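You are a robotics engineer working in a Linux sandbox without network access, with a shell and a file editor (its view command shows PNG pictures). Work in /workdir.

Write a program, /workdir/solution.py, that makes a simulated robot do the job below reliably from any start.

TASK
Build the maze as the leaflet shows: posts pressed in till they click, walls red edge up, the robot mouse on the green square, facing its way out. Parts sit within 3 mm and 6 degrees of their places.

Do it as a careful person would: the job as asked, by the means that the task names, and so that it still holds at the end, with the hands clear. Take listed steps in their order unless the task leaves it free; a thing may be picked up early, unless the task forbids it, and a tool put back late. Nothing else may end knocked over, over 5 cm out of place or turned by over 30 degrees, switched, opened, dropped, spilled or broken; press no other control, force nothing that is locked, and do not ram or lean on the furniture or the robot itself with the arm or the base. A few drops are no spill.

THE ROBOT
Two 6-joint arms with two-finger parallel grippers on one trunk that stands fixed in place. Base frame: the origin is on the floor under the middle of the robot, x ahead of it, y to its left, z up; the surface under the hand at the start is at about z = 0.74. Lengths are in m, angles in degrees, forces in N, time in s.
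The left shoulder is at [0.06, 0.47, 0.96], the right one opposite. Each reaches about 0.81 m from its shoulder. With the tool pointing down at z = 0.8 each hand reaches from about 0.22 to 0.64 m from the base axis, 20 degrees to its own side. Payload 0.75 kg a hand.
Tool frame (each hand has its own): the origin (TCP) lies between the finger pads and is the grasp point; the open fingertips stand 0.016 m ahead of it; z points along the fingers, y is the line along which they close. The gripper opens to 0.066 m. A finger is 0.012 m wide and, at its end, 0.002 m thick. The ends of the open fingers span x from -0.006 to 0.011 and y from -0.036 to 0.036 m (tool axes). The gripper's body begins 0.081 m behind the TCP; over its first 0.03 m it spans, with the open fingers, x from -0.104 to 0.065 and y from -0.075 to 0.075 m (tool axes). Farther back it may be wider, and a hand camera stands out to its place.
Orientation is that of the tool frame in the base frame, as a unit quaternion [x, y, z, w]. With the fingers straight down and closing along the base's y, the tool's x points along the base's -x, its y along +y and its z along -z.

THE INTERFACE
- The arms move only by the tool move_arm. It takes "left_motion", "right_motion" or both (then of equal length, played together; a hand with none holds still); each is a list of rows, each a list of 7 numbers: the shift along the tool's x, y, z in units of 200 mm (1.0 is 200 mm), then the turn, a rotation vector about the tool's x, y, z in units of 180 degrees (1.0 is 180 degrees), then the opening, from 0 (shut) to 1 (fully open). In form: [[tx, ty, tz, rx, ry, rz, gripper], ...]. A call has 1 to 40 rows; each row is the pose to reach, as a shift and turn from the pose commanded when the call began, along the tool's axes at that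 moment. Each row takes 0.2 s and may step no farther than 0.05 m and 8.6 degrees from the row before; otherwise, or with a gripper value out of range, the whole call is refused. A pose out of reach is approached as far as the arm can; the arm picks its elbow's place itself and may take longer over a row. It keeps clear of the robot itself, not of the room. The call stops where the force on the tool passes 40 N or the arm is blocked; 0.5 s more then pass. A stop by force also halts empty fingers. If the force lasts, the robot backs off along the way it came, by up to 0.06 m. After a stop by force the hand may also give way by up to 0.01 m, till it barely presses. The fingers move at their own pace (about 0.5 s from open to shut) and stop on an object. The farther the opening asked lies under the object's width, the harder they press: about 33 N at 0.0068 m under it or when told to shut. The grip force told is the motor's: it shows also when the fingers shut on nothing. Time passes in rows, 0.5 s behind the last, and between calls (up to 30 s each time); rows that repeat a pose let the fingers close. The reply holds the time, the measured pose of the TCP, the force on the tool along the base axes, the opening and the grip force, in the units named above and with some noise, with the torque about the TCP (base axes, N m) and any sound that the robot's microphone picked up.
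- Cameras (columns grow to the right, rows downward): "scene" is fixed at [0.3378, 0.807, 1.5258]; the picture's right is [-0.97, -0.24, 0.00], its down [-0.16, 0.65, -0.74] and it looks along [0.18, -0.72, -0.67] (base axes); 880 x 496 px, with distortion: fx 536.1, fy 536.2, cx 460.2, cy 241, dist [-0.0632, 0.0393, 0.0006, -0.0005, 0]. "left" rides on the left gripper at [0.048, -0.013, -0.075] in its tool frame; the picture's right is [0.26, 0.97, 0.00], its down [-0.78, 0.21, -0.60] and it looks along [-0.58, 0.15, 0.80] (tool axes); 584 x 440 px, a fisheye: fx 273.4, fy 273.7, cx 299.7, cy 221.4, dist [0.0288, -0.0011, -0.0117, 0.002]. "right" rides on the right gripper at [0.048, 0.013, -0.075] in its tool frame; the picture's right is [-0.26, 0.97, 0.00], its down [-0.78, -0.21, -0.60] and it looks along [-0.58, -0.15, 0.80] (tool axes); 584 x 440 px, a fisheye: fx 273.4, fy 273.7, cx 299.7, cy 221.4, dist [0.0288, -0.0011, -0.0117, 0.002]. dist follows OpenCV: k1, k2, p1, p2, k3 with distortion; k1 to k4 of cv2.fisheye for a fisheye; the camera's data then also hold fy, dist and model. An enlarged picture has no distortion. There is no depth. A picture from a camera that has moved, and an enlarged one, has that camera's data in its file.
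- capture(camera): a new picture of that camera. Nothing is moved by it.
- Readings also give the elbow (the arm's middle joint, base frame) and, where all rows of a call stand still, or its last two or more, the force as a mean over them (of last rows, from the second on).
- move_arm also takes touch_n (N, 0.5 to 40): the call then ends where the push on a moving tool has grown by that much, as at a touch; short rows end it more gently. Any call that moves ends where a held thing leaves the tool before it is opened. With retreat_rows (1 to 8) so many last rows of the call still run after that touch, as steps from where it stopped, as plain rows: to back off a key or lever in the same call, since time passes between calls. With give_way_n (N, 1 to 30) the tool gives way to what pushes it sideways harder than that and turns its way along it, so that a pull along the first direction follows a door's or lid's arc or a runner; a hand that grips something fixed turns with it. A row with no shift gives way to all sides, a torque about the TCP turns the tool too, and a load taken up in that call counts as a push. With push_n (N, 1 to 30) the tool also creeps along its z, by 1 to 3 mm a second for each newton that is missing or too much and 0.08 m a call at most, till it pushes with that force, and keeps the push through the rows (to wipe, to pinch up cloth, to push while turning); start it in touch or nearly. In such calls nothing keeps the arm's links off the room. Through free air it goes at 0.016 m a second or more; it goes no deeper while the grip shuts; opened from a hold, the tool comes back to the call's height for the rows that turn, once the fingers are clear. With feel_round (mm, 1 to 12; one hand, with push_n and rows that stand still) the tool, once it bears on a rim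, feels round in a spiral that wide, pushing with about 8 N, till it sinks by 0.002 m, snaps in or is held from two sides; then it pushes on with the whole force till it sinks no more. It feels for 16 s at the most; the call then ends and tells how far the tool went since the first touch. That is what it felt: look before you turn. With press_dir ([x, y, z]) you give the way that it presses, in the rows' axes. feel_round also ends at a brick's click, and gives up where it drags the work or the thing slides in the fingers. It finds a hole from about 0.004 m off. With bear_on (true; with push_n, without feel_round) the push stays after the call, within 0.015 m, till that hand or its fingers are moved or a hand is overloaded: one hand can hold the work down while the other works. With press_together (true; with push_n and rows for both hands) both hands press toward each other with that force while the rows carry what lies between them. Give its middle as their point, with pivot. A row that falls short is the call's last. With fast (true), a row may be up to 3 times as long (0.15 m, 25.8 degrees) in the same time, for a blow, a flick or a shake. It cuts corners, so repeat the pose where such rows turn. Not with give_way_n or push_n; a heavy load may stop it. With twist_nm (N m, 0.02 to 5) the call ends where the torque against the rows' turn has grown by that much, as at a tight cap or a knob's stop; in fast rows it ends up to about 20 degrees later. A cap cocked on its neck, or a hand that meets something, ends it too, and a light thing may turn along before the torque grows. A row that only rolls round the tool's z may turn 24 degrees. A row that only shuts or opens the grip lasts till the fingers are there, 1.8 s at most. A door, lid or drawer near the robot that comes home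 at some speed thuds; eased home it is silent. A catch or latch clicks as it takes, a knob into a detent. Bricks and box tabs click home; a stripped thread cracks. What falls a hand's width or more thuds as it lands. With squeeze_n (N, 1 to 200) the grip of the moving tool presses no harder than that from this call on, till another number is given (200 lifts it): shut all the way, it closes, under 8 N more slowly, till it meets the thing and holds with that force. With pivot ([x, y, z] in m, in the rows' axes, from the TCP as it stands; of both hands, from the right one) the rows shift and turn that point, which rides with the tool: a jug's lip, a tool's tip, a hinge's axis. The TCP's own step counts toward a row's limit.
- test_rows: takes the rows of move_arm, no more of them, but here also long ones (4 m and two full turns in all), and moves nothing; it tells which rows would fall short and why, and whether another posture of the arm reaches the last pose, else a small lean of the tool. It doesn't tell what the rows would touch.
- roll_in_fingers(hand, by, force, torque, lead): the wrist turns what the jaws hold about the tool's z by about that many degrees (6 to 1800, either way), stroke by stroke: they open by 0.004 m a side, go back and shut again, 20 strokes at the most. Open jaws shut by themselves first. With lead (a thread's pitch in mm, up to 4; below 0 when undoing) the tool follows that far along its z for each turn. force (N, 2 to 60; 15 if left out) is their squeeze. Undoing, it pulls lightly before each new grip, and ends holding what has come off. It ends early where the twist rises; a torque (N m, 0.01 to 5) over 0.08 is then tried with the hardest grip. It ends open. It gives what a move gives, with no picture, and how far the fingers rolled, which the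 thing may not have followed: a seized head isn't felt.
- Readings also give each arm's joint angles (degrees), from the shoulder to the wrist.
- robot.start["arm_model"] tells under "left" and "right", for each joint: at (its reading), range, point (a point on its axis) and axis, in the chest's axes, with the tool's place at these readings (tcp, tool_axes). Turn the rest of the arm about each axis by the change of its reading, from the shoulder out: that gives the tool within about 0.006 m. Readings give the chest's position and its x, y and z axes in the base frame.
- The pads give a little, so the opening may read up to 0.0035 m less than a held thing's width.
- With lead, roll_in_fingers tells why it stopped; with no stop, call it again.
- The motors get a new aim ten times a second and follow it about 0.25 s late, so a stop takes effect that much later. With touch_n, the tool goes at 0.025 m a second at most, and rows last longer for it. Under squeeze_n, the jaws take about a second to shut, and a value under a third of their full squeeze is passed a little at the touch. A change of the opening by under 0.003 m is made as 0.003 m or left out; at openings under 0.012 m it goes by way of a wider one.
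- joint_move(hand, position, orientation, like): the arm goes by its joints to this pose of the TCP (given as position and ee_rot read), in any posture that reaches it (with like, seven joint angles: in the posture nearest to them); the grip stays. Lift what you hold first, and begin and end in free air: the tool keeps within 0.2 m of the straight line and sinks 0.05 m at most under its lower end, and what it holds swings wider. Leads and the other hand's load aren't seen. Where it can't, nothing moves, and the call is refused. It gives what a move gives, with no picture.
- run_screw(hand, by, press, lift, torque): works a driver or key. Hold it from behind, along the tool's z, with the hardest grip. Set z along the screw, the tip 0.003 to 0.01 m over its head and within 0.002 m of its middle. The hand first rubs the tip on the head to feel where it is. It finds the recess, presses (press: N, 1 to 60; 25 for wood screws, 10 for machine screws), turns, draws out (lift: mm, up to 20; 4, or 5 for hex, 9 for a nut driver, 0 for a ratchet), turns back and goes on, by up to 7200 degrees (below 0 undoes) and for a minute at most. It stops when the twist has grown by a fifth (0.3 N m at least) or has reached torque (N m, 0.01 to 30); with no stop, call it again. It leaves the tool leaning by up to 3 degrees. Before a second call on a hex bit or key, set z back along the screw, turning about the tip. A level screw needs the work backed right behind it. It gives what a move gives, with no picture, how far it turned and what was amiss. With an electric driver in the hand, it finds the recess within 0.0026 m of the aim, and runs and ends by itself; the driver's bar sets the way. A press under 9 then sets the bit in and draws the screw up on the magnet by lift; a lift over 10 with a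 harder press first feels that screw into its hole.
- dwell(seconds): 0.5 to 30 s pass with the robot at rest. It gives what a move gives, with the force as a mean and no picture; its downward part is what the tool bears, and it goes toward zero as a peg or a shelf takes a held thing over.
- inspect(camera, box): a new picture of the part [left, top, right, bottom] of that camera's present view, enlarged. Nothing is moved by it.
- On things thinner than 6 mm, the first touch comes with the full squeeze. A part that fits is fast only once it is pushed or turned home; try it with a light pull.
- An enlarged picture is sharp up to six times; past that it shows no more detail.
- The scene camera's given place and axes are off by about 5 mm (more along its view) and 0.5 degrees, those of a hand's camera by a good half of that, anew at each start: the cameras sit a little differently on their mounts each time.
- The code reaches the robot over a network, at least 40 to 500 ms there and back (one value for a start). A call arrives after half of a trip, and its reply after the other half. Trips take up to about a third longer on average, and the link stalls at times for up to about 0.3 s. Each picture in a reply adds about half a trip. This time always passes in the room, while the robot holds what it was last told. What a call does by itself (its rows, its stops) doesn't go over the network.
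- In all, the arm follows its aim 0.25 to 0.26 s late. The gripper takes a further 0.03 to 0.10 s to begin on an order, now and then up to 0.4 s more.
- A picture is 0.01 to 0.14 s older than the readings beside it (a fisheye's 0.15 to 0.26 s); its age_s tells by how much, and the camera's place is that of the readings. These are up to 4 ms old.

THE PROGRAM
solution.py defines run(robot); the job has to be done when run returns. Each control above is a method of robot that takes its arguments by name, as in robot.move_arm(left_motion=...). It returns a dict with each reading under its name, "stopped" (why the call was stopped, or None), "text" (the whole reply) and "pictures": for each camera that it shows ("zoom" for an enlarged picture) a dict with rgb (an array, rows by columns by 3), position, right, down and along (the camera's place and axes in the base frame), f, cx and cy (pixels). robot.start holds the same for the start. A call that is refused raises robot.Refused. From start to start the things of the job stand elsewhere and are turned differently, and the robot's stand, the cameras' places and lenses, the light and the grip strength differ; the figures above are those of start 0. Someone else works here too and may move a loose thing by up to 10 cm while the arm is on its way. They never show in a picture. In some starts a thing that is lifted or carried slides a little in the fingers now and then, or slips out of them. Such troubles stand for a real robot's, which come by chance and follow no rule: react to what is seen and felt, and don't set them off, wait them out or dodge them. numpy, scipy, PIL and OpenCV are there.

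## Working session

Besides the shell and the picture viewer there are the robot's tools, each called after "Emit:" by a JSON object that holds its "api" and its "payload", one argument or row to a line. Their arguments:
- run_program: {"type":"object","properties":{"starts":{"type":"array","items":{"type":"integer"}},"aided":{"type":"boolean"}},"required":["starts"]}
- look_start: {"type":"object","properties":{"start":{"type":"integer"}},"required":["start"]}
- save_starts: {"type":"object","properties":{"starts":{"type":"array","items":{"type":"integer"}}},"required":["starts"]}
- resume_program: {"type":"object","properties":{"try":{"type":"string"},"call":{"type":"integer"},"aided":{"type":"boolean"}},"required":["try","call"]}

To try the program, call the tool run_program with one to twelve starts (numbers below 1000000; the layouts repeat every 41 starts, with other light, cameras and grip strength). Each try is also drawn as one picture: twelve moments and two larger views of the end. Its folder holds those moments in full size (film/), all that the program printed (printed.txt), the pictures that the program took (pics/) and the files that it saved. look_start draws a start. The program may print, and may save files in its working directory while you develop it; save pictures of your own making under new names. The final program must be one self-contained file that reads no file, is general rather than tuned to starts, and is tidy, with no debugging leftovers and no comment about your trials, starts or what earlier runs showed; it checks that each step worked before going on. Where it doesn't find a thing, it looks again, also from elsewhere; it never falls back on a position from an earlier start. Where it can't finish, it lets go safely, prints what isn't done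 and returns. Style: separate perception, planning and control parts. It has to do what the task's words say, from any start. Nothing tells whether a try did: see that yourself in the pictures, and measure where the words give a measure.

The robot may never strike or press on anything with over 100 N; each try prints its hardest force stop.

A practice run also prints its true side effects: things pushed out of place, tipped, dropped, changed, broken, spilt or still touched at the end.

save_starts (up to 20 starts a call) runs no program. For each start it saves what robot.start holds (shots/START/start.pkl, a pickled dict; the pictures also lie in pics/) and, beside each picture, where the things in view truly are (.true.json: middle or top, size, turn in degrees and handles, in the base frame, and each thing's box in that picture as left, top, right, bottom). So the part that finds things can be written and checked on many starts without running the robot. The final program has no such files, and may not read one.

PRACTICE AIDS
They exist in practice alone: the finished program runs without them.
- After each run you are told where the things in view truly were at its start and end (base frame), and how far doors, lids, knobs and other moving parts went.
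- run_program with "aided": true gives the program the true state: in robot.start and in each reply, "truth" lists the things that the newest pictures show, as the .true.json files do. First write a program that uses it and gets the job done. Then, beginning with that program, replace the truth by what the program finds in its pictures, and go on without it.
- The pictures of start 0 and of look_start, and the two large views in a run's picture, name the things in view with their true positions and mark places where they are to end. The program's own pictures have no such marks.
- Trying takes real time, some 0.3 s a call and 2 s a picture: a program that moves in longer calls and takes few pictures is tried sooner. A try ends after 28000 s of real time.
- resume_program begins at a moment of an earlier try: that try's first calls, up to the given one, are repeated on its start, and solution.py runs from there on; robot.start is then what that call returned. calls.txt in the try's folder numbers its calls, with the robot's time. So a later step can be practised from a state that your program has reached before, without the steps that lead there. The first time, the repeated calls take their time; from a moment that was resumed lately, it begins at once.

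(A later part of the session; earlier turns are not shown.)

```bash
cd /workdir; wc -l src/*.py; cat src/00_head.py src/10_kit.py
```

```text
  180 src/00_head.py
  220 src/10_kit.py
  220 src/20_vision.py
  121 src/25_finders.py
  141 src/30_arm.py
  283 src/40_plan.py
  283 src/50_control.py
  479 src/60_job.py
 1927 total
"""Build the practice maze: posts, walls, goal beacon and robot mouse.

All poses are 4 x 4 matrices in the board frame: its origin lies in the middle
of the maze floor, x points from the green square's row to the gold square's
row, y towards the green square's side and z up.  Lengths are in metres.
"""
import itertools

import cv2
import numpy as np
from scipy.spatial import ConvexHull
from scipy.spatial.transform import Rotation

MM = 1e-3
DEG = np.pi / 180
EX, EY, EZ = np.eye(3)


class Trouble(Exception):
    """Something did not work, but may be tried again."""


class Hopeless(Exception):
    """The job cannot be finished."""


# ----------------------------------------------------------------------------
# Geometry
# ----------------------------------------------------------------------------

def rot(vector):
    return cv2.Rodrigues(np.asarray(vector, float))[0]


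def rotvec(matrix):
    return Rotation.from_matrix(matrix).as_rotvec()


def pose(position=(0, 0, 0), rotation=None):
    T = np.eye(4)
    T[:3, 3] = position
    if rotation is not None:
        T[:3, :3] = rotation
    return T


def upright(position, yaw=0.0):
    return pose(position, rot(yaw * EZ))


def inv(T):
    return pose(-T[:3, :3].T @ T[:3, 3], T[:3, :3].T)


def apply(T, points):
    return np.asarray(points) @ T[:3, :3].T + T[:3, 3]


def exp6(x):
    return pose(x[:3], rot(x[3:]))


def log6(T):
    return np.r_[T[:3, 3], rotvec(T[:3, :3])]


def gap6(goal, T):
    """Shift and turn (about T's origin, in outer axes) that take T to goal."""
    return np.r_[goal[:3, 3] - T[:3, 3], rotvec(goal[:3, :3] @ T[:3, :3].T)]


def nudged(T, x):
    return pose(T[:3, 3] + x[:3], rot(x[3:]) @ T[:3, :3])


def scattered(T, spread, count):
    """The pose and others around it."""
    offsets = np.random.default_rng(0).normal(size=(count - 1, 6)) * spread
    return [T] + [nudged(T, offset) for offset in offsets]


def apart(A, B):
    """The distance and the angle between two poses."""
    return np.linalg.norm(gap6(A, B).reshape(2, 3), axis=1)


def raised(T, height):
    return pose(height * EZ) @ T


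def unit(v):
    return v / (np.linalg.norm(v, axis=-1, keepdims=True) + 1e-12)


def yaw_of(T):
    return np.arctan2(T[1, 0], T[0, 0])


def tilt_of(T):
    return np.arccos(np.clip(T[2, 2], -1, 1))


def wrap(angle, period=2 * np.pi):
    return (angle + period / 2) % period - period / 2


def orthonormal(columns):
    u, _, v = np.linalg.svd(np.array(columns, float).T)
    return u @ v


def tool_pose(position, heading, lean=0.0, roll=0.0):
    """Fingers down, then leaning towards the heading and rolled about it."""
    turn = rot(heading * EZ) @ rot(roll * EX) @ rot(-lean * EY)
    return pose(position, turn @ np.diag([-1.0, 1.0, -1.0]))


class Solid:
    """A convex body, as the hull of its corners."""

    def __init__(self, corners, planes=None):
        self.corners = np.array(corners, float)
        if planes is None:
            planes = np.unique(np.round(ConvexHull(self.corners).equations, 7), axis=0)
        self.planes = planes
        self.low, self.high = self.corners.min(0), self.corners.max(0)

    def at(self, T):
        return Solid(apply(T, self.corners), self.planes @ inv(T))

    def heights(self, points):
        """How far each point lies outside each face's plane."""
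        return points @ self.planes[:, :3].T + self.planes[:, 3]


def box(xs, ys, zs):
    """A solid from its spans in millimetres."""
    return Solid(np.array(list(itertools.product(xs, ys, zs))) * MM)


def placed(T, solids):
    return [solid.at(T) for solid in solids]


def turned(*profile):
    """An upright round solid from pairs of radius and height in millimetres."""
    angles = np.arange(0, 360, 15) * DEG
    return Solid(np.array([(r * np.cos(a), r * np.sin(a), z) for a in angles for r, z in profile]) * MM)


def bevelled(spans, bevel):
    """A box with its edges cut off."""
    inner = np.array(spans) + [bevel, -bevel]
    return Solid(np.vstack([box(*np.where(axis[:, None], spans, inner)).corners for axis in np.eye(3)]))


def slab(profile, ys):
    """Eight corners in the order of box, from four pairs of x and z and a span of y."""
    return np.array([(x, y, z) for pair in (profile[:2], profile[2:]) for y in ys for x, z in pair]) * MM


def skin(corners, counts):
    """Points all over a body with eight corners, given in the order of box."""
    shares = np.array([share for share in itertools.product(*(np.linspace(0, 1, n) for n in counts))
                       if 0 in share or 1 in share])
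    weights = [np.where(corner, shares, 1 - shares).prod(1) for corner in itertools.product((0, 1), repeat=3)]
    return np.transpose(weights) @ corners


def distances(points, solids, limit):
    """How far each point is at least from the solids, up to a limit."""
    result = np.full(len(points), limit)
    low, high = points.min(0, initial=9) - limit, points.max(0, initial=-9) + limit
    x, y, z = points.T.copy()
    for solid in solids:
        if (solid.low < high).all() and (solid.high > low).all():
            a, b = solid.low - limit, solid.high + limit
            near = np.flatnonzero((x > a[0]) & (x < b[0]) & (y > a[1]) & (y < b[1]) & (z > a[2]) & (z < b[2]))
            result[near] = np.minimum(result[near], solid.heights(points[near]).max(1))
    return result


# ----------------------------------------------------------------------------
# The kit and its leaflet
# ----------------------------------------------------------------------------

PITCH = 90 * MM
HEIGHT = 40 * MM
TABLE = -12 * MM

# Grid points are (column, row) as in the leaflet's view from above.  Within a
# step the far places come first, since the hands reach over the near ones.
POST_HOLES = [(3, 2), (2, 2), (3, 1), (1, 2), (2, 1), (1, 1)]
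WALL_LINES = [((0, 2), (1, 2)), ((1, 1), (2, 1)), ((1, 0), (1, 1)),
              ((2, 2), (2, 3)), ((2, 2), (3, 2)), ((3, 1), (3, 2))]
GREEN_CELL = (0.5, 0.5)
GOLD_CELL = (2.5, 2.5)

RED, GREEN = (1, -1, 0), (-1, 1, 0)
ANY = (0, 0, 0)
WHITE, BLACK, GOLD, BLUE = (0, 0.3, 0.7), (-0.3, -0.7, -0.3), (0.5, 0.5, -1), (-1, 0, 1)


def grid(column, row, z=0.0):
    return np.array([(row - 1.5) * PITCH, (2 - column) * PITCH, z])


def wall_place(a, b):
    return upright((grid(*a) + grid(*b)) / 2, 0 if a[0] == b[0] else 90 * DEG)


def line(a, b, inward, colour, count):
    """Edge samples, one a row: point, direction, way into the face, colour."""
    a, b = np.array(a, float), np.array(b, float)
    points = a + np.outer((np.arange(count) + 0.5) / count, b - a)
    return np.hstack([points, np.tile(np.r_[unit(b - a), inward, colour], (count, 1))])


def rectangle(centre, hx, hy, colour, nx, ny, side=1):
    c, rows = np.array(centre, float), []
    for s in (-1, 1):
        rows.append(line(c + [-0.85 * hx, s * hy, 0], c + [0.85 * hx, s * hy, 0], -s * side * EY, colour, nx))
        rows.append(line(c + [s * hx, -0.85 * hy, 0], c + [s * hx, 0.85 * hy, 0], -s * side * EX, colour, ny))
    return np.vstack(rows)


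def moved(T, edges):
    R = T[:3, :3].T
    return np.hstack([apply(T, edges[:, :3]), edges[:, 3:6] @ R, edges[:, 6:9] @ R, edges[:, 9:]])


def post_top(count):
    ribs = [rectangle((a * 5.1 * MM, b * 5.1 * MM, HEIGHT), 1.9 * MM, 1.9 * MM, RED, count, count)
            for a in (-1, 1) for b in (-1, 1)]
    return np.vstack(ribs + [rectangle((0, 0, HEIGHT), 3.3 * MM, 3.3 * MM, RED, count, count)])


def crease(a, b, count):
    """Samples of an edge without a known colour, between points in millimetres."""
    return line(np.array(a) * MM, np.array(b) * MM, 0 * EX, ANY, count)


def repeated(rows, times):
    """The edges and their copies, turned evenly about the vertical."""
    return np.vstack([moved(upright((0, 0, 0), 2 * np.pi * k / times), np.vstack(rows)) for k in range(times)])


def socket(centre):
    c = centre + 0.1 * MM * EZ
    return np.vstack([rectangle(c, 6.6 * MM, 6.6 * MM, WHITE, 4, 4),
                      rectangle(c, 3.6 * MM, 3.6 * MM, WHITE, 3, 3, side=-1)])


RIM_POSTS = [(i, j) for i in range(5) for j in range(4) if (i, j) not in POST_HOLES]
RIM_WALLS = ([((i, j), (i, j + 1)) for i in (0, 4) for j in range(3)]
             + [((i, j), (i + 1, j)) for j in (0, 3) for i in range(4)])


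def board_edges():
    rows = [socket(grid(*hole)) for hole in POST_HOLES + [GOLD_CELL]]
    rows += [moved(pose(grid(*point)), post_top(1)) for point in RIM_POSTS]
    for ends in RIM_WALLS:
        T = wall_place(*ends)
        rows.append(moved(T, rectangle((0, 0, HEIGHT), 40 * MM, 5.9 * MM, RED, 12, 0)))
        s = -np.sign(T[:3, 1] @ T[:3, 3])
        rows.append(moved(T, line((-34 * MM, s * 6 * MM, 0), (34 * MM, s * 6 * MM, 0), EZ, WHITE, 8)))
    for cell, colour in ((GREEN_CELL, GREEN), (GOLD_CELL, GOLD)):
        rows.append(rectangle(grid(*cell, 0.1 * MM), 33 * MM, 33 * MM, colour, 12, 12))
    return np.vstack(rows)


def patch(centre, length, width):
    """Points all over a level rectangle, from millimetres."""
    shares = np.linspace(-0.45, 0.45, 25)
    return (np.array(list(itertools.product(length * shares, width * shares[::3], [0]))) + centre) * MM


BOARD_EDGES = board_edges()
BOARD_PATTERN = [(RED, np.vstack([apply(wall_place(*ends), patch((0, 0, 40), 90, 12)) for ends in RIM_WALLS])),
                 (GREEN, grid(*GREEN_CELL) + patch((0, 0, 0), 66, 66))]
RIM_SOLIDS = ([box((x - 6, x + 6), (-186, 186), (0, 40)) for x in (-135, 135)]
              + [box((-141, 141), (y - 6, y + 6), (0, 40)) for y in (-180, 180)])

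PEG_EDGES = repeated([crease((3.45, 3.45, -7), (3.45, 3.45, 0), 5), crease((3.45, -3, -7.5), (3.45, 3, -7.5), 4),
                      crease((2.45, -2, -9), (2.45, 2, -9), 3)], 4)
PEG_SOLID = Solid(np.vstack([box((-3.45, 3.45), (-3.45, 3.45), (-7.5, 0)).corners,
                             box((-2.45, 2.45), (-2.45, 2.45), (-9, 0)).corners]))
POST_EDGES = np.vstack([post_top(3), PEG_EDGES, repeated(
    [crease((7, 7, 1), (7, 7, 39), 20)]
    + [crease((7, y, 1), (7, y, 37), 10) for y in (-2.1, 2.1)]
    + [crease((7, y * 2.6, 0), (7, y * 6.6, 0), 4) for y in (-1, 1)], 4)])
POST_SOLIDS = ([box((a * 2.1, a * 7), (b * 2.1, b * 7), (0, 38)) for a in (-1, 1) for b in (-1, 1)]
               + [box((-3.45, 3.45), (-3.45, 3.45), (0, 40)), PEG_SOLID])
WALL_EDGES = np.vstack([rectangle((0, 0, HEIGHT), 37.5 * MM, 5.9 * MM, RED, 20, 5), repeated(
    [crease((-35, 6, 0), (35, 6, 0), 16)]
    + [crease((x, 6, 3), (x, 6, 39), 8) for x in (-37.5, 37.5)]
    + [crease((41, y, 3), (41, y, 39), 6) for y in (-1.6, 1.6)], 2)])
WALL_SOLIDS = [box((-37.5, 37.5), (-6, 6), (0, 40)), box((-41, 41), (-1.6, 1.6), (0, 40))]


def ring(radius, z, count):
    """Samples of a level circle, in millimetres."""
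    return repeated([crease((radius, -1, z), (radius, 1, z), 1)], count)


def outline(corners, z, colour, spacing):
    """Samples of a level, anticlockwise polygon of one colour, in millimetres."""
    corners = np.array([(x, y, z) for x, y in corners]) * MM
    return np.vstack([line(a, b, unit(np.cross(EZ, b - a)), colour, int(np.linalg.norm(b - a) / (spacing * MM)))
                      for a, b in zip(corners, np.roll(corners, -1, 0))])


def mirrored(half):
    return half + [(x, -y) for x, y in half[::-1] if y]


class Contour:
    """The outline of a rounded solid, which depends on where the eye is."""

    def __init__(self, solid, colour):
        hull, rows, planes = ConvexHull(solid.corners), [], []
        for face, neighbours in enumerate(hull.neighbors):
            for corner, other in enumerate(neighbours):
                a, b = hull.points[np.delete(hull.simplices[face], corner)]
                if face < other and not np.allclose(*hull.equations[[face, other]]):
                    count = 1 + int(np.linalg.norm(b - a) / (2 * MM))
                    rows.append(line(a, b, unit(hull.points.mean(0) - a), colour, count))
                    planes += [hull.equations[[face, other]]] * count
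        self.rows, self.planes = np.vstack(rows), np.array(planes)

    def edges(self, eye):
        facing = self.planes @ np.r_[eye, 1] > 0
        return self.rows[facing[:, 0] != facing[:, 1]]


BEACON_SOLIDS = [turned((12, 0), (12, 30)), turned((3.45, 0), (3.45, -7), (2.5, -8.7), (1, -9.5)),
                 turned((10, 30), (10, 36), (8.6, 41), (5, 44.6), (1, 45.9))]
BEACON_EDGES = np.vstack([ring(12, 0, 36), ring(12, 30, 36), ring(10, 30, 24)])
BEACON_CONTOURS = [Contour(solid, ANY) for solid in BEACON_SOLIDS]

AXLES = [pose((-11 * MM, 0, 10.8 * MM), rot(angle * DEG * EX)) for angle in (90, -90)]
WHEELS = [turned((10.2, 14.5), (11.1, 15.6), (11.1, 19.3), (10.2, 20.4)).at(axle) for axle in AXLES]
BATTERY = bevelled([(-23, 6.8), (-9.9, 9.9), (16.9, 31.4)], 0.9)
MOUSE_PLATE = mirrored([(-25, -14.5), (1, -14.5), (7, -19), (17, -19), (28, -10)])
MOUSE_SOLIDS = WHEELS + [BATTERY, box((-21, -2), (-13.5, 13.5), (5, 17)), box((-25, 1), (-14.5, 14.5), (2.3, 5)),
                         box((9, 24), (-15, 15), (5, 9)), box((18, 22), (-2, 2), (0, 3)),
                         Solid(np.array([(x, y, z) for x, y in MOUSE_PLATE[1:-1] for z in (2.3, 5)]) * MM)]
MOUSE_EDGES = np.vstack([outline(mirrored([(-19.1, -2.6), (-9.5, -2.6), (-9.5, -7.5), (3.1, 0)]), 31.8, (1, 0.5, 0), 1.5)]
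                        + [outline(MOUSE_PLATE, z, GREEN, 6) for z in (2.3, 5)]
                        + [moved(axle, ring(7.1, 20.5, 16)) for axle in AXLES])
MOUSE_CONTOURS = [Contour(BATTERY, BLUE)] + [Contour(wheel, BLACK) for wheel in WHEELS]

# The fingers pinch with their very tips, at this point of the tool frame.
PINCH = np.array([3.2, 0, 15.5]) * MM
FINGERTIP = np.array([9, 0, 17]) * MM


class Kind:
    """A sort of part: its looks, its shape and where it can be pinched.

    Its frame lies in the middle of its body's underside.  The pattern is what
    it shows from above.  Each pinch is x and z, the hand's heading, the width
    and how risky it is, in millimetres and degrees.
    """

    def __init__(self, name, count, creases, contours, solids, turns, pattern, pinches):
        self.name, self.count, self.solids, self.pattern = name, count, solids, pattern
        self.creases, self.contours = creases, contours
        self.twins = np.array([upright((0, 0, 0), 2 * np.pi * k / turns) for k in range(turns)])
        points = np.vstack([solid.corners for solid in solids] + [creases[:, :3]])
        self.points = points[np.unique(np.round(points / (4 * MM)), axis=0, return_index=True)[1]]
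        self.middle = (points.min(0) + points.max(0)) / 2
        depth = -min(solid.low[2] for solid in solids)
        self.pegged = depth > 1 * MM
        self.peg = depth * self.pegged
        leans = np.arange(-180, 180, 5) * DEG
        self.grasps = np.array([tool_pose((x * MM, 0, z * MM), heading * DEG, lean) @ pose(-PINCH)
                                for x, z, heading, _, _ in pinches for lean in leans])
        self.widths = np.repeat([pinch[3] * MM for pinch in pinches], len(leans))
        self.risks = np.repeat([pinch[4] for pinch in pinches], len(leans))

    def like(self, T, other):
        """Of the poses that look the same as T, the one nearest to the other."""
        return min(T @ self.twins, key=lambda twin: apart(twin, other)[1])

    def edges(self, eye):
        return np.vstack([self.creases] + [contour.edges(eye) for contour in self.contours])


POST = Kind("post", 6, POST_EDGES, [], POST_SOLIDS, 4, [(RED, patch((0, 0, 40), 12, 12))],
            [(0, z, heading, width, risk + more) for heading, width, risk in ((0, 14, 0), (45, 19.8, 1))
             for z, more in ((30, 0), (20, 0.5), (8, 1))])
WALL = Kind("wall", 6, WALL_EDGES, [], WALL_SOLIDS, 2, [(RED, patch((0, 0, 40), 75, 12))],
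            [(x, z, 0, 12, (x / 31) ** 2) for x in (-31, -16, 0, 16, 31) for z in (31, 24)])
BEACON = Kind("beacon", 1, BEACON_EDGES, BEACON_CONTOURS, BEACON_SOLIDS, 24, [(GOLD, patch((0, 0, 14), 20, 20))],
              [(0, z, 0, 24, 0) for z in (8, 12, 16, 26)] + [(0, 34, 0, 20, 1)])
MOUSE = Kind("mouse", 1, MOUSE_EDGES, MOUSE_CONTOURS, MOUSE_SOLIDS, 1, [(BLUE, patch((-8, 0, 26), 30, 20))],
             [(x, 27, heading, 20, 0) for heading in (0, 180) for x in (-7, 0)]
             + [(-8, 25, heading, 30, 0.5) for heading in (90, 270)])
KINDS = [POST, WALL, BEACON, MOUSE]
```

```bash
cd /workdir; cat src/20_vision.py src/25_finders.py
```

```text
# ----------------------------------------------------------------------------
# Perception
# ----------------------------------------------------------------------------

class Lens:
    """Projection of a camera: pinhole, with radial distortion, or fisheye."""

    def __init__(self, picture):
        self.focal = np.array([picture["f"], picture.get("fy", picture["f"])])
        self.centre = np.array([picture["cx"], picture["cy"]])
        self.model = picture.get("model")
        self.dist = picture.get("dist")

    def project(self, points):
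        k = self.dist
        if self.model == "fisheye":
            r = np.hypot(points[:, 0], points[:, 1]) + 1e-12
            t = np.arctan2(r, points[:, 2])
            bent = t * np.polyval([k[3], k[2], k[1], k[0], 1], np.minimum(t * t, 2.0))
            return self.centre + self.focal * points[:, :2] * (bent / r)[:, None]
        xy = points[:, :2] / np.maximum(points[:, 2:], 1e-4)
        if self.model:
            xy = xy * np.polyval([k[4], k[1], k[0], 1], np.minimum((xy ** 2).sum(1), 1.5))[:, None]
        return self.centre + self.focal * xy


class View:
    """A picture together with the pose of the camera that took it.

    Blinds are solids that ride with the camera, given in its frame.
    """

    def __init__(self, picture):
        self.lens = Lens(picture)
        self.image = picture["rgb"].astype(np.float32)
        axes = orthonormal([picture["right"], picture["down"], picture["along"]])
        self.told = pose(picture["position"], axes)
        self.pose = self.told
        self.blinds = []

    def pixels(self, points):
        """Where the points lie in the picture, and whether they are in it."""
        local = apply(inv(self.pose), points)
        uv = self.lens.project(local)
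        size = np.array(self.image.shape[1::-1])
        inside = (local[:, 2] > 0.01) & (uv > 3).all(1) & (uv < size - 4).all(1)
        if self.lens.model == "fisheye":
            inside &= np.linalg.norm(uv - self.lens.centre, axis=1) < 1.03 * self.lens.focal[0]
        return uv, inside

    def covered(self, points, solids):
        """Which points are hidden by the solids or the blinds."""
        return hidden(points, self.pose[:3, 3], solids + placed(self.pose, self.blinds))

    def sample(self, uv):
        """Colours at a two-dimensional array of pixel positions."""
        uv = np.clip(uv, -10, 5000).astype(np.float32)
        return cv2.remap(self.image, uv[..., 0], uv[..., 1], cv2.INTER_LINEAR, borderMode=cv2.BORDER_REPLICATE)

    def plan(self, centre, half, step):
        """The picture laid on a level square: its colours and their points."""
        offsets = np.arange(-half, half, step)
        points = np.stack(np.meshgrid(offsets, offsets, [0.0], indexing="ij"), -1)[:, :, 0] + centre
        uv, inside = self.pixels(points.reshape(-1, 3))
        inside = inside.reshape(points.shape[:2])
        return self.sample(uv.reshape(*inside.shape, 2)) * inside[..., None], points


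def tint(rgb, colour):
    """How much of the colour each pixel has, from 0 to 1, even under glare."""
    r, g, b = np.moveaxis(rgb, -1, 0)
    excess = {RED: r - g - np.maximum(g - b, 0), GREEN: g - np.maximum(r, b),
              BLUE: b - np.maximum(r, g - 20), GOLD: 0.5 * (2 * g - r - b)}[colour]
    return np.tanh(np.maximum(excess, 0) / 60)


def hidden(points, eye, solids):
    """Which points lie behind one of the solids, seen from the eye."""
    result = np.zeros(len(points), bool)
    length = np.linalg.norm(eye - points, axis=1)
    for solid in solids:
        near = solid.heights(points) + 0.05 * MM
        rate = solid.heights(eye) + 0.05 * MM - near
        crossing = -near / np.where(np.abs(rate) < 1e-12, 1e-12, rate)
        enter = np.where(rate < 0, crossing, 0).max(1)
        leave = np.where(rate >= 0, crossing, 1).min(1)
        result |= (leave - np.maximum(enter, 0)) * length > 0.2 * MM
    return result


def find_edges(view, edges, solids, reach):
    """Search across each visible edge sample for the step of its colour.

    Returns the samples' indices, the places and normals of the steps found,
    and how many samples were in sight.
    """
    uv, usable = view.pixels(edges[:, :3])
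    index = np.flatnonzero(usable)
    index = index[~view.covered(edges[index, :3], solids)]
    if not len(index):
        return index, np.zeros((0, 2)), np.zeros((0, 2)), 0
    e, uv = edges[index], uv[index]
    along = unit(view.pixels(e[:, :3] + 1e-4 * e[:, 3:6])[0] - uv)
    inward = view.pixels(e[:, :3] + 1e-4 * e[:, 6:9])[0] - uv
    normal = along[:, ::-1] * [-1, 1]
    normal[(normal * inward).sum(1) < 0] *= -1
    steps = np.arange(-reach - 3, reach + 4)
    across = uv[:, None] + steps[:, None] * normal[:, None]
    profile = sum(view.sample(across + s * along[:, None]) for s in (-1.2, 0, 1.2)) / 3
    slope = 0.7 * (profile[:, 3:-1] - profile[:, 1:-3]) + 0.3 * (profile[:, 4:] - profile[:, :-4])
    slope = np.where(e[:, 9:].any(1)[:, None], np.einsum("nkc,nc->nk", slope, e[:, 9:]), np.linalg.norm(slope, axis=2))
    before, here, after = slope[:, :-2], slope[:, 1:-1], slope[:, 2:]
    steps = steps[3:-3]
    score = here * ((here >= before) & (here > after)) * (1 - 0.5 * (steps / reach) ** 2)
    n, j = np.arange(len(e)), score.argmax(1)
    a, b, c = before[n, j], here[n, j], after[n, j]
    found = (score[n, j] > 0) & (b > 14)
    offset = steps[j] + 0.5 * (a - c) / np.minimum(a - 2 * b + c, -1e-6)
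    return index[found], (uv + offset[:, None] * normal)[found], normal[found], len(e)


def edge_equations(view, points, places, normals, pivot):
    """Pixel misfits, and their change as the points shift and turn about pivot."""
    uv = view.pixels(points)[0]
    slope = np.stack([((view.pixels(points + 1e-5 * d)[0] - uv) * normals).sum(1) for d in np.eye(3)], 1) / 1e-5
    return ((uv - places) * normals).sum(1), np.hstack([slope, np.cross(points - pivot, slope)])


class Fit:
    """A pose from edges, with the number of samples that agree and were in sight."""

    def __init__(self, T, agree, seen, information):
        self.pose, self.agree, self.seen, self.information = T, agree, seen, information
        self.share = agree / max(seen, 1)

    def convinces(self, share=0.62, count=35):
        return self.share > share and self.agree >= count


def better(*fits):
    return max(filter(None, fits), key=lambda fit: fit.agree * fit.share, default=None)


def fit_edges(views, start, model, spread, reaches):
    """Fit the pose of a thing to its edges in the views.

    model(T, eye) gives the thing's edges in its own frame and the solids that
    may hide them; spread is the doubt about start, as shift and turn.
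    """
    T, prior = start, np.diag(1 / np.asarray(spread, float) ** 2)
    for reach in reaches:
        matches, seen = [], 0
        for view in views:
            edges, solids = model(T, view.pose[:3, 3])
            index, places, normals, count = find_edges(view, moved(T, edges), solids, reach)
            matches.append((view, edges[index, :3], places, normals))
            seen += count
        for step in range(5):
            parts = [edge_equations(view, apply(T, points), places, normals, T[:3, 3])
                     for view, points, places, normals in matches]
            misfit, J = (np.concatenate(column) for column in zip(*parts))
            scale = max(0.9, 0.5 * reach * 0.8 ** step)
            weight = 1 / (scale ** 2 * (1 + (misfit / scale) ** 2) ** 2)
            information = J.T @ (J * weight[:, None])
            T = nudged(T, -np.linalg.solve(information + prior, J.T @ (weight * misfit) + prior @ gap6(T, start)))
    return Fit(T, int((np.abs(misfit) < 1.3).sum()), seen, information)


def register(views, solids, shift, turn, reaches):
    """Fit the pose of the camera that took the views to the board's edges."""
    camera = views[0].pose
    edges = moved(inv(camera), BOARD_EDGES)

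    def model(T, eye):
        return edges, placed(T @ inv(camera), solids)

    fit = fit_edges(views, camera, model, [shift] * 3 + [turn] * 3, reaches)
    fit.pose = camera @ inv(fit.pose) @ camera
    return fit


def colour_matches(view, centre, half, step, pattern, yaws):
    """Upright poses near the centre in which a pattern meets its colours, best first.

    The pattern lists, for each colour, level points that should show it.
    """
    scores, size = 0, int(max(np.linalg.norm(points[:, :2], axis=1).max() for _, points in pattern) / step) + 1
    for colour, points in pattern:
        rgb, plane = view.plan(centre + points[0, 2] * EZ, half, step)
        amount = tint(rgb, colour)
        amount = cv2.GaussianBlur(amount, (0, 0), 1.5) - cv2.GaussianBlur(amount, (0, 0), 9)
        kernels = np.zeros((len(yaws), 2 * size + 1, 2 * size + 1), np.float32)
        for kernel, yaw in zip(kernels, yaws):
            cells = np.round(apply(upright((0, 0, 0), yaw), points)[:, :2] / step).astype(int) + size
            np.add.at(kernel, tuple(cells.T), 1 / len(cells))
        scores = scores + np.array([cv2.filter2D(amount, -1, k, borderType=cv2.BORDER_CONSTANT) for k in kernels])
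    best = scores.max(0)
    peaks = np.argwhere((best >= cv2.dilate(best, np.ones((9, 9)))) & (best > 0.06))
    return [upright(np.r_[plane[i, j, :2], centre[2]], yaws[scores[:, i, j].argmax()])
            for i, j in sorted(peaks, key=lambda peak: -best[tuple(peak)])]


def shows(view, pattern, T):
    """How much of its weakest colour a pattern at T shows in the view."""
    return min(tint(view.sample(view.pixels(apply(T, points))[0][None]), colour).mean() for colour, points in pattern)


def find_board(view, table_height):
    """The fit of the camera to the board, wherever in the view the board lies."""
    camera, fits = view.pose, []
    centre = np.r_[camera[:2, 3], table_height - TABLE]
    for board in colour_matches(view, centre, 0.7, 5 * MM, BOARD_PATTERN, np.arange(0, 360, 4) * DEG)[:4]:
        for view.pose in scattered(inv(board) @ camera, np.repeat([8 * MM, 1 * DEG], 3), 5):
            fit = register([view], RIM_SOLIDS, 0.03, 0.1, (20, 16, 10, 6, 3))
            view.pose = fit.pose
            if fit.convinces(0.6, 300) and shows(view, BOARD_PATTERN, np.eye(4)) > 0.25:
                fits.append(fit)
    return better(*fits)


# How far a part may be from where it is expected, as shift and turn.
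RESTING = np.array([5 * MM, 5 * MM, 1.5 * MM, 0.4 * DEG, 0.4 * DEG, 6 * DEG])
HELD = np.array([4 * MM, 1 * MM, 4 * MM, 2 * DEG, 10 * DEG, 2 * DEG])
ASKEW = np.repeat([3 * MM, 3 * DEG], 3)


def fit_part(kind, view, starts, spread, solids, reach):
    """The best fit of a part from several starting poses, searching reach metres around."""
    def model(T, eye):
        return kind.edges(apply(inv(T), eye)), placed(T, kind.solids) + solids

    eye, middle = view.pose[:3, 3], apply(starts[0], kind.middle)
    between = np.linspace(eye, middle, 30)
    solids = [solid for solid in solids if solid.heights(between).max(1).min() < 60 * MM]
    scale = view.lens.focal[0] / np.linalg.norm(eye - middle)
    reaches = [int(np.clip(share * reach * scale, 3, 24)) for share in (1, 0.5, 0.25, 0.1)]
    best = None
    for start in starts:
        best = better(best, fit_edges([view], start, model, spread, reaches))
        if best.convinces(0.85):
            break
    return best


def refit_part(kind, view, expected, spread, solids, pivot=None):
    """Fit a part near where it is expected, and search wider while the fit is poor."""
    fit, about = None, pose(apply(expected, kind.middle) if pivot is None else pivot)
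    for size, count in ((0.3, 8), (1, 24), (2.5, 60)):
        starts = [T @ inv(about) @ expected for T in scattered(about, size * spread, count)]
        fit = better(fit, fit_part(kind, view, starts, spread, solids, 4 * MM))
        if fit.convinces(0.7):
            break
    if not fit.convinces(0.8):
        slides = [fit.pose @ pose(way * shift * axis) for shift in np.arange(5, 41, 5) * MM
                  for way in (1, -1) for axis in (EX, EZ)]
        fit = better(fit, fit_part(kind, view, slides, spread, solids, 4 * MM))
    return fit


def held_part(kind, view, mount, expected):
    """The pose of a part in the tool frame: it may have slid or swung between the pads."""
    camera, view.pose = view.pose, mount
    fit = refit_part(kind, view, expected, HELD, [], PINCH)
    view.pose = camera
    return fit


def standing_parts(kind, count, view, centre, solids):
    """Poses of upright parts of a kind around the centre that the solids do not account for."""
    yaws = np.arange(0, 360 // len(kind.twins), 5 if kind is WALL else 15) * DEG
    mark = kind.pattern[0][1].mean(0)
    centre = np.r_[centre[:2], 0.0 if kind.pegged else TABLE]
    pattern = [(colour, points - mark * [1, 1, 0]) for colour, points in kind.pattern]
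    poses, failures = [], 0
    for match in colour_matches(view, centre, 0.25, 1.5 * MM, pattern, yaws):
        spot = apply(match, mark[2] * EZ)
        behind = spot + 12 * MM * unit(spot - view.pose[:3, 3])
        if view.covered(behind[None], solids)[0] or distances(spot[None], solids, 10 * MM)[0] < 5 * MM:
            continue
        turns = [0] if kind is WALL else yaws
        starts = [T @ upright((0, 0, 0), turn) @ pose(-mark * [1, 1, 0])
                  for T in scattered(match, RESTING * [1, 1, 0, 0, 0, 0], max(24 // len(turns), 5)) for turn in turns]
        fit = fit_part(kind, view, starts, RESTING, solids, 5 * MM)
        fit = fit_part(kind, view, scattered(fit.pose, 0.3 * RESTING, 4), RESTING, solids, 3 * MM)
        keep('spot', (kind.name, fit.pose, fit.agree, fit.seen, shows(view, kind.pattern, fit.pose)))  # dbg
        if fit.convinces(0.72, 55) and shows(view, kind.pattern, fit.pose) > 0.25:
            poses.append(upright(np.r_[fit.pose[:2, 3], centre[2]], yaw_of(fit.pose)))
            solids = solids + placed(poses[-1], kind.solids)
            trace('  spot', kind.name, fit.pose[:3, 3] / MM, yaw_of(fit.pose) / DEG, fit.agree, fit.seen)  # dbg
        else:
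            failures += 1
        if failures > 4 or len(poses) == count:
            break
    return poses


class Part:
    """One part of the kit, as last seen."""

    def __init__(self, kind):
        self.kind, self.pose, self.missing = kind, None, True
        self.hand, self.held, self.width = None, None, 0.0
        self.clicked = False

    def solids(self):
        if self.missing:
            return []
        return placed(self.hand.tool @ self.held if self.hand else self.pose, self.kind.solids)

    def lose(self):
        if self.hand:
            self.pose = self.hand.tool @ self.held
        self.hand, self.missing = None, True


class Scene:
    """What is known of the table."""

    def __init__(self):
        self.parts = [Part(kind) for kind in KINDS for _ in range(kind.count)]
        leaflet = [(x + 0.45 * z, y, z) for x in (0.18, 0.3) for y in (-0.19, 0.19) for z in (TABLE, 0.26)]
        self.fixtures = RIM_SOLIDS + [box((-900, 900), (-900, 900), (-100, -12)),
                                      box((-150, 150), (-205, 205), (-12, 0)), Solid(leaflet)]

    def solids(self, without=None):
        return self.fixtures + [solid for part in self.parts if part is not without for solid in part.solids()]

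    def missing(self):
        return [part for part in self.parts if part.missing]

    def discover(self, view, centre):
        """Take in the missing parts that stand in the view."""
        for kind in KINDS:
            missing = [part for part in self.missing() if part.kind is kind]
            poses = standing_parts(kind, len(missing), view, centre, self.solids()) if missing else []
            for part, T in zip(missing, poses):
                if kind.pegged and part.pose is None:
                    self.fixtures.append(box((-28, 28), (-28, 28), (-12, 0)).at(T))
                part.pose, part.missing = T, False
```

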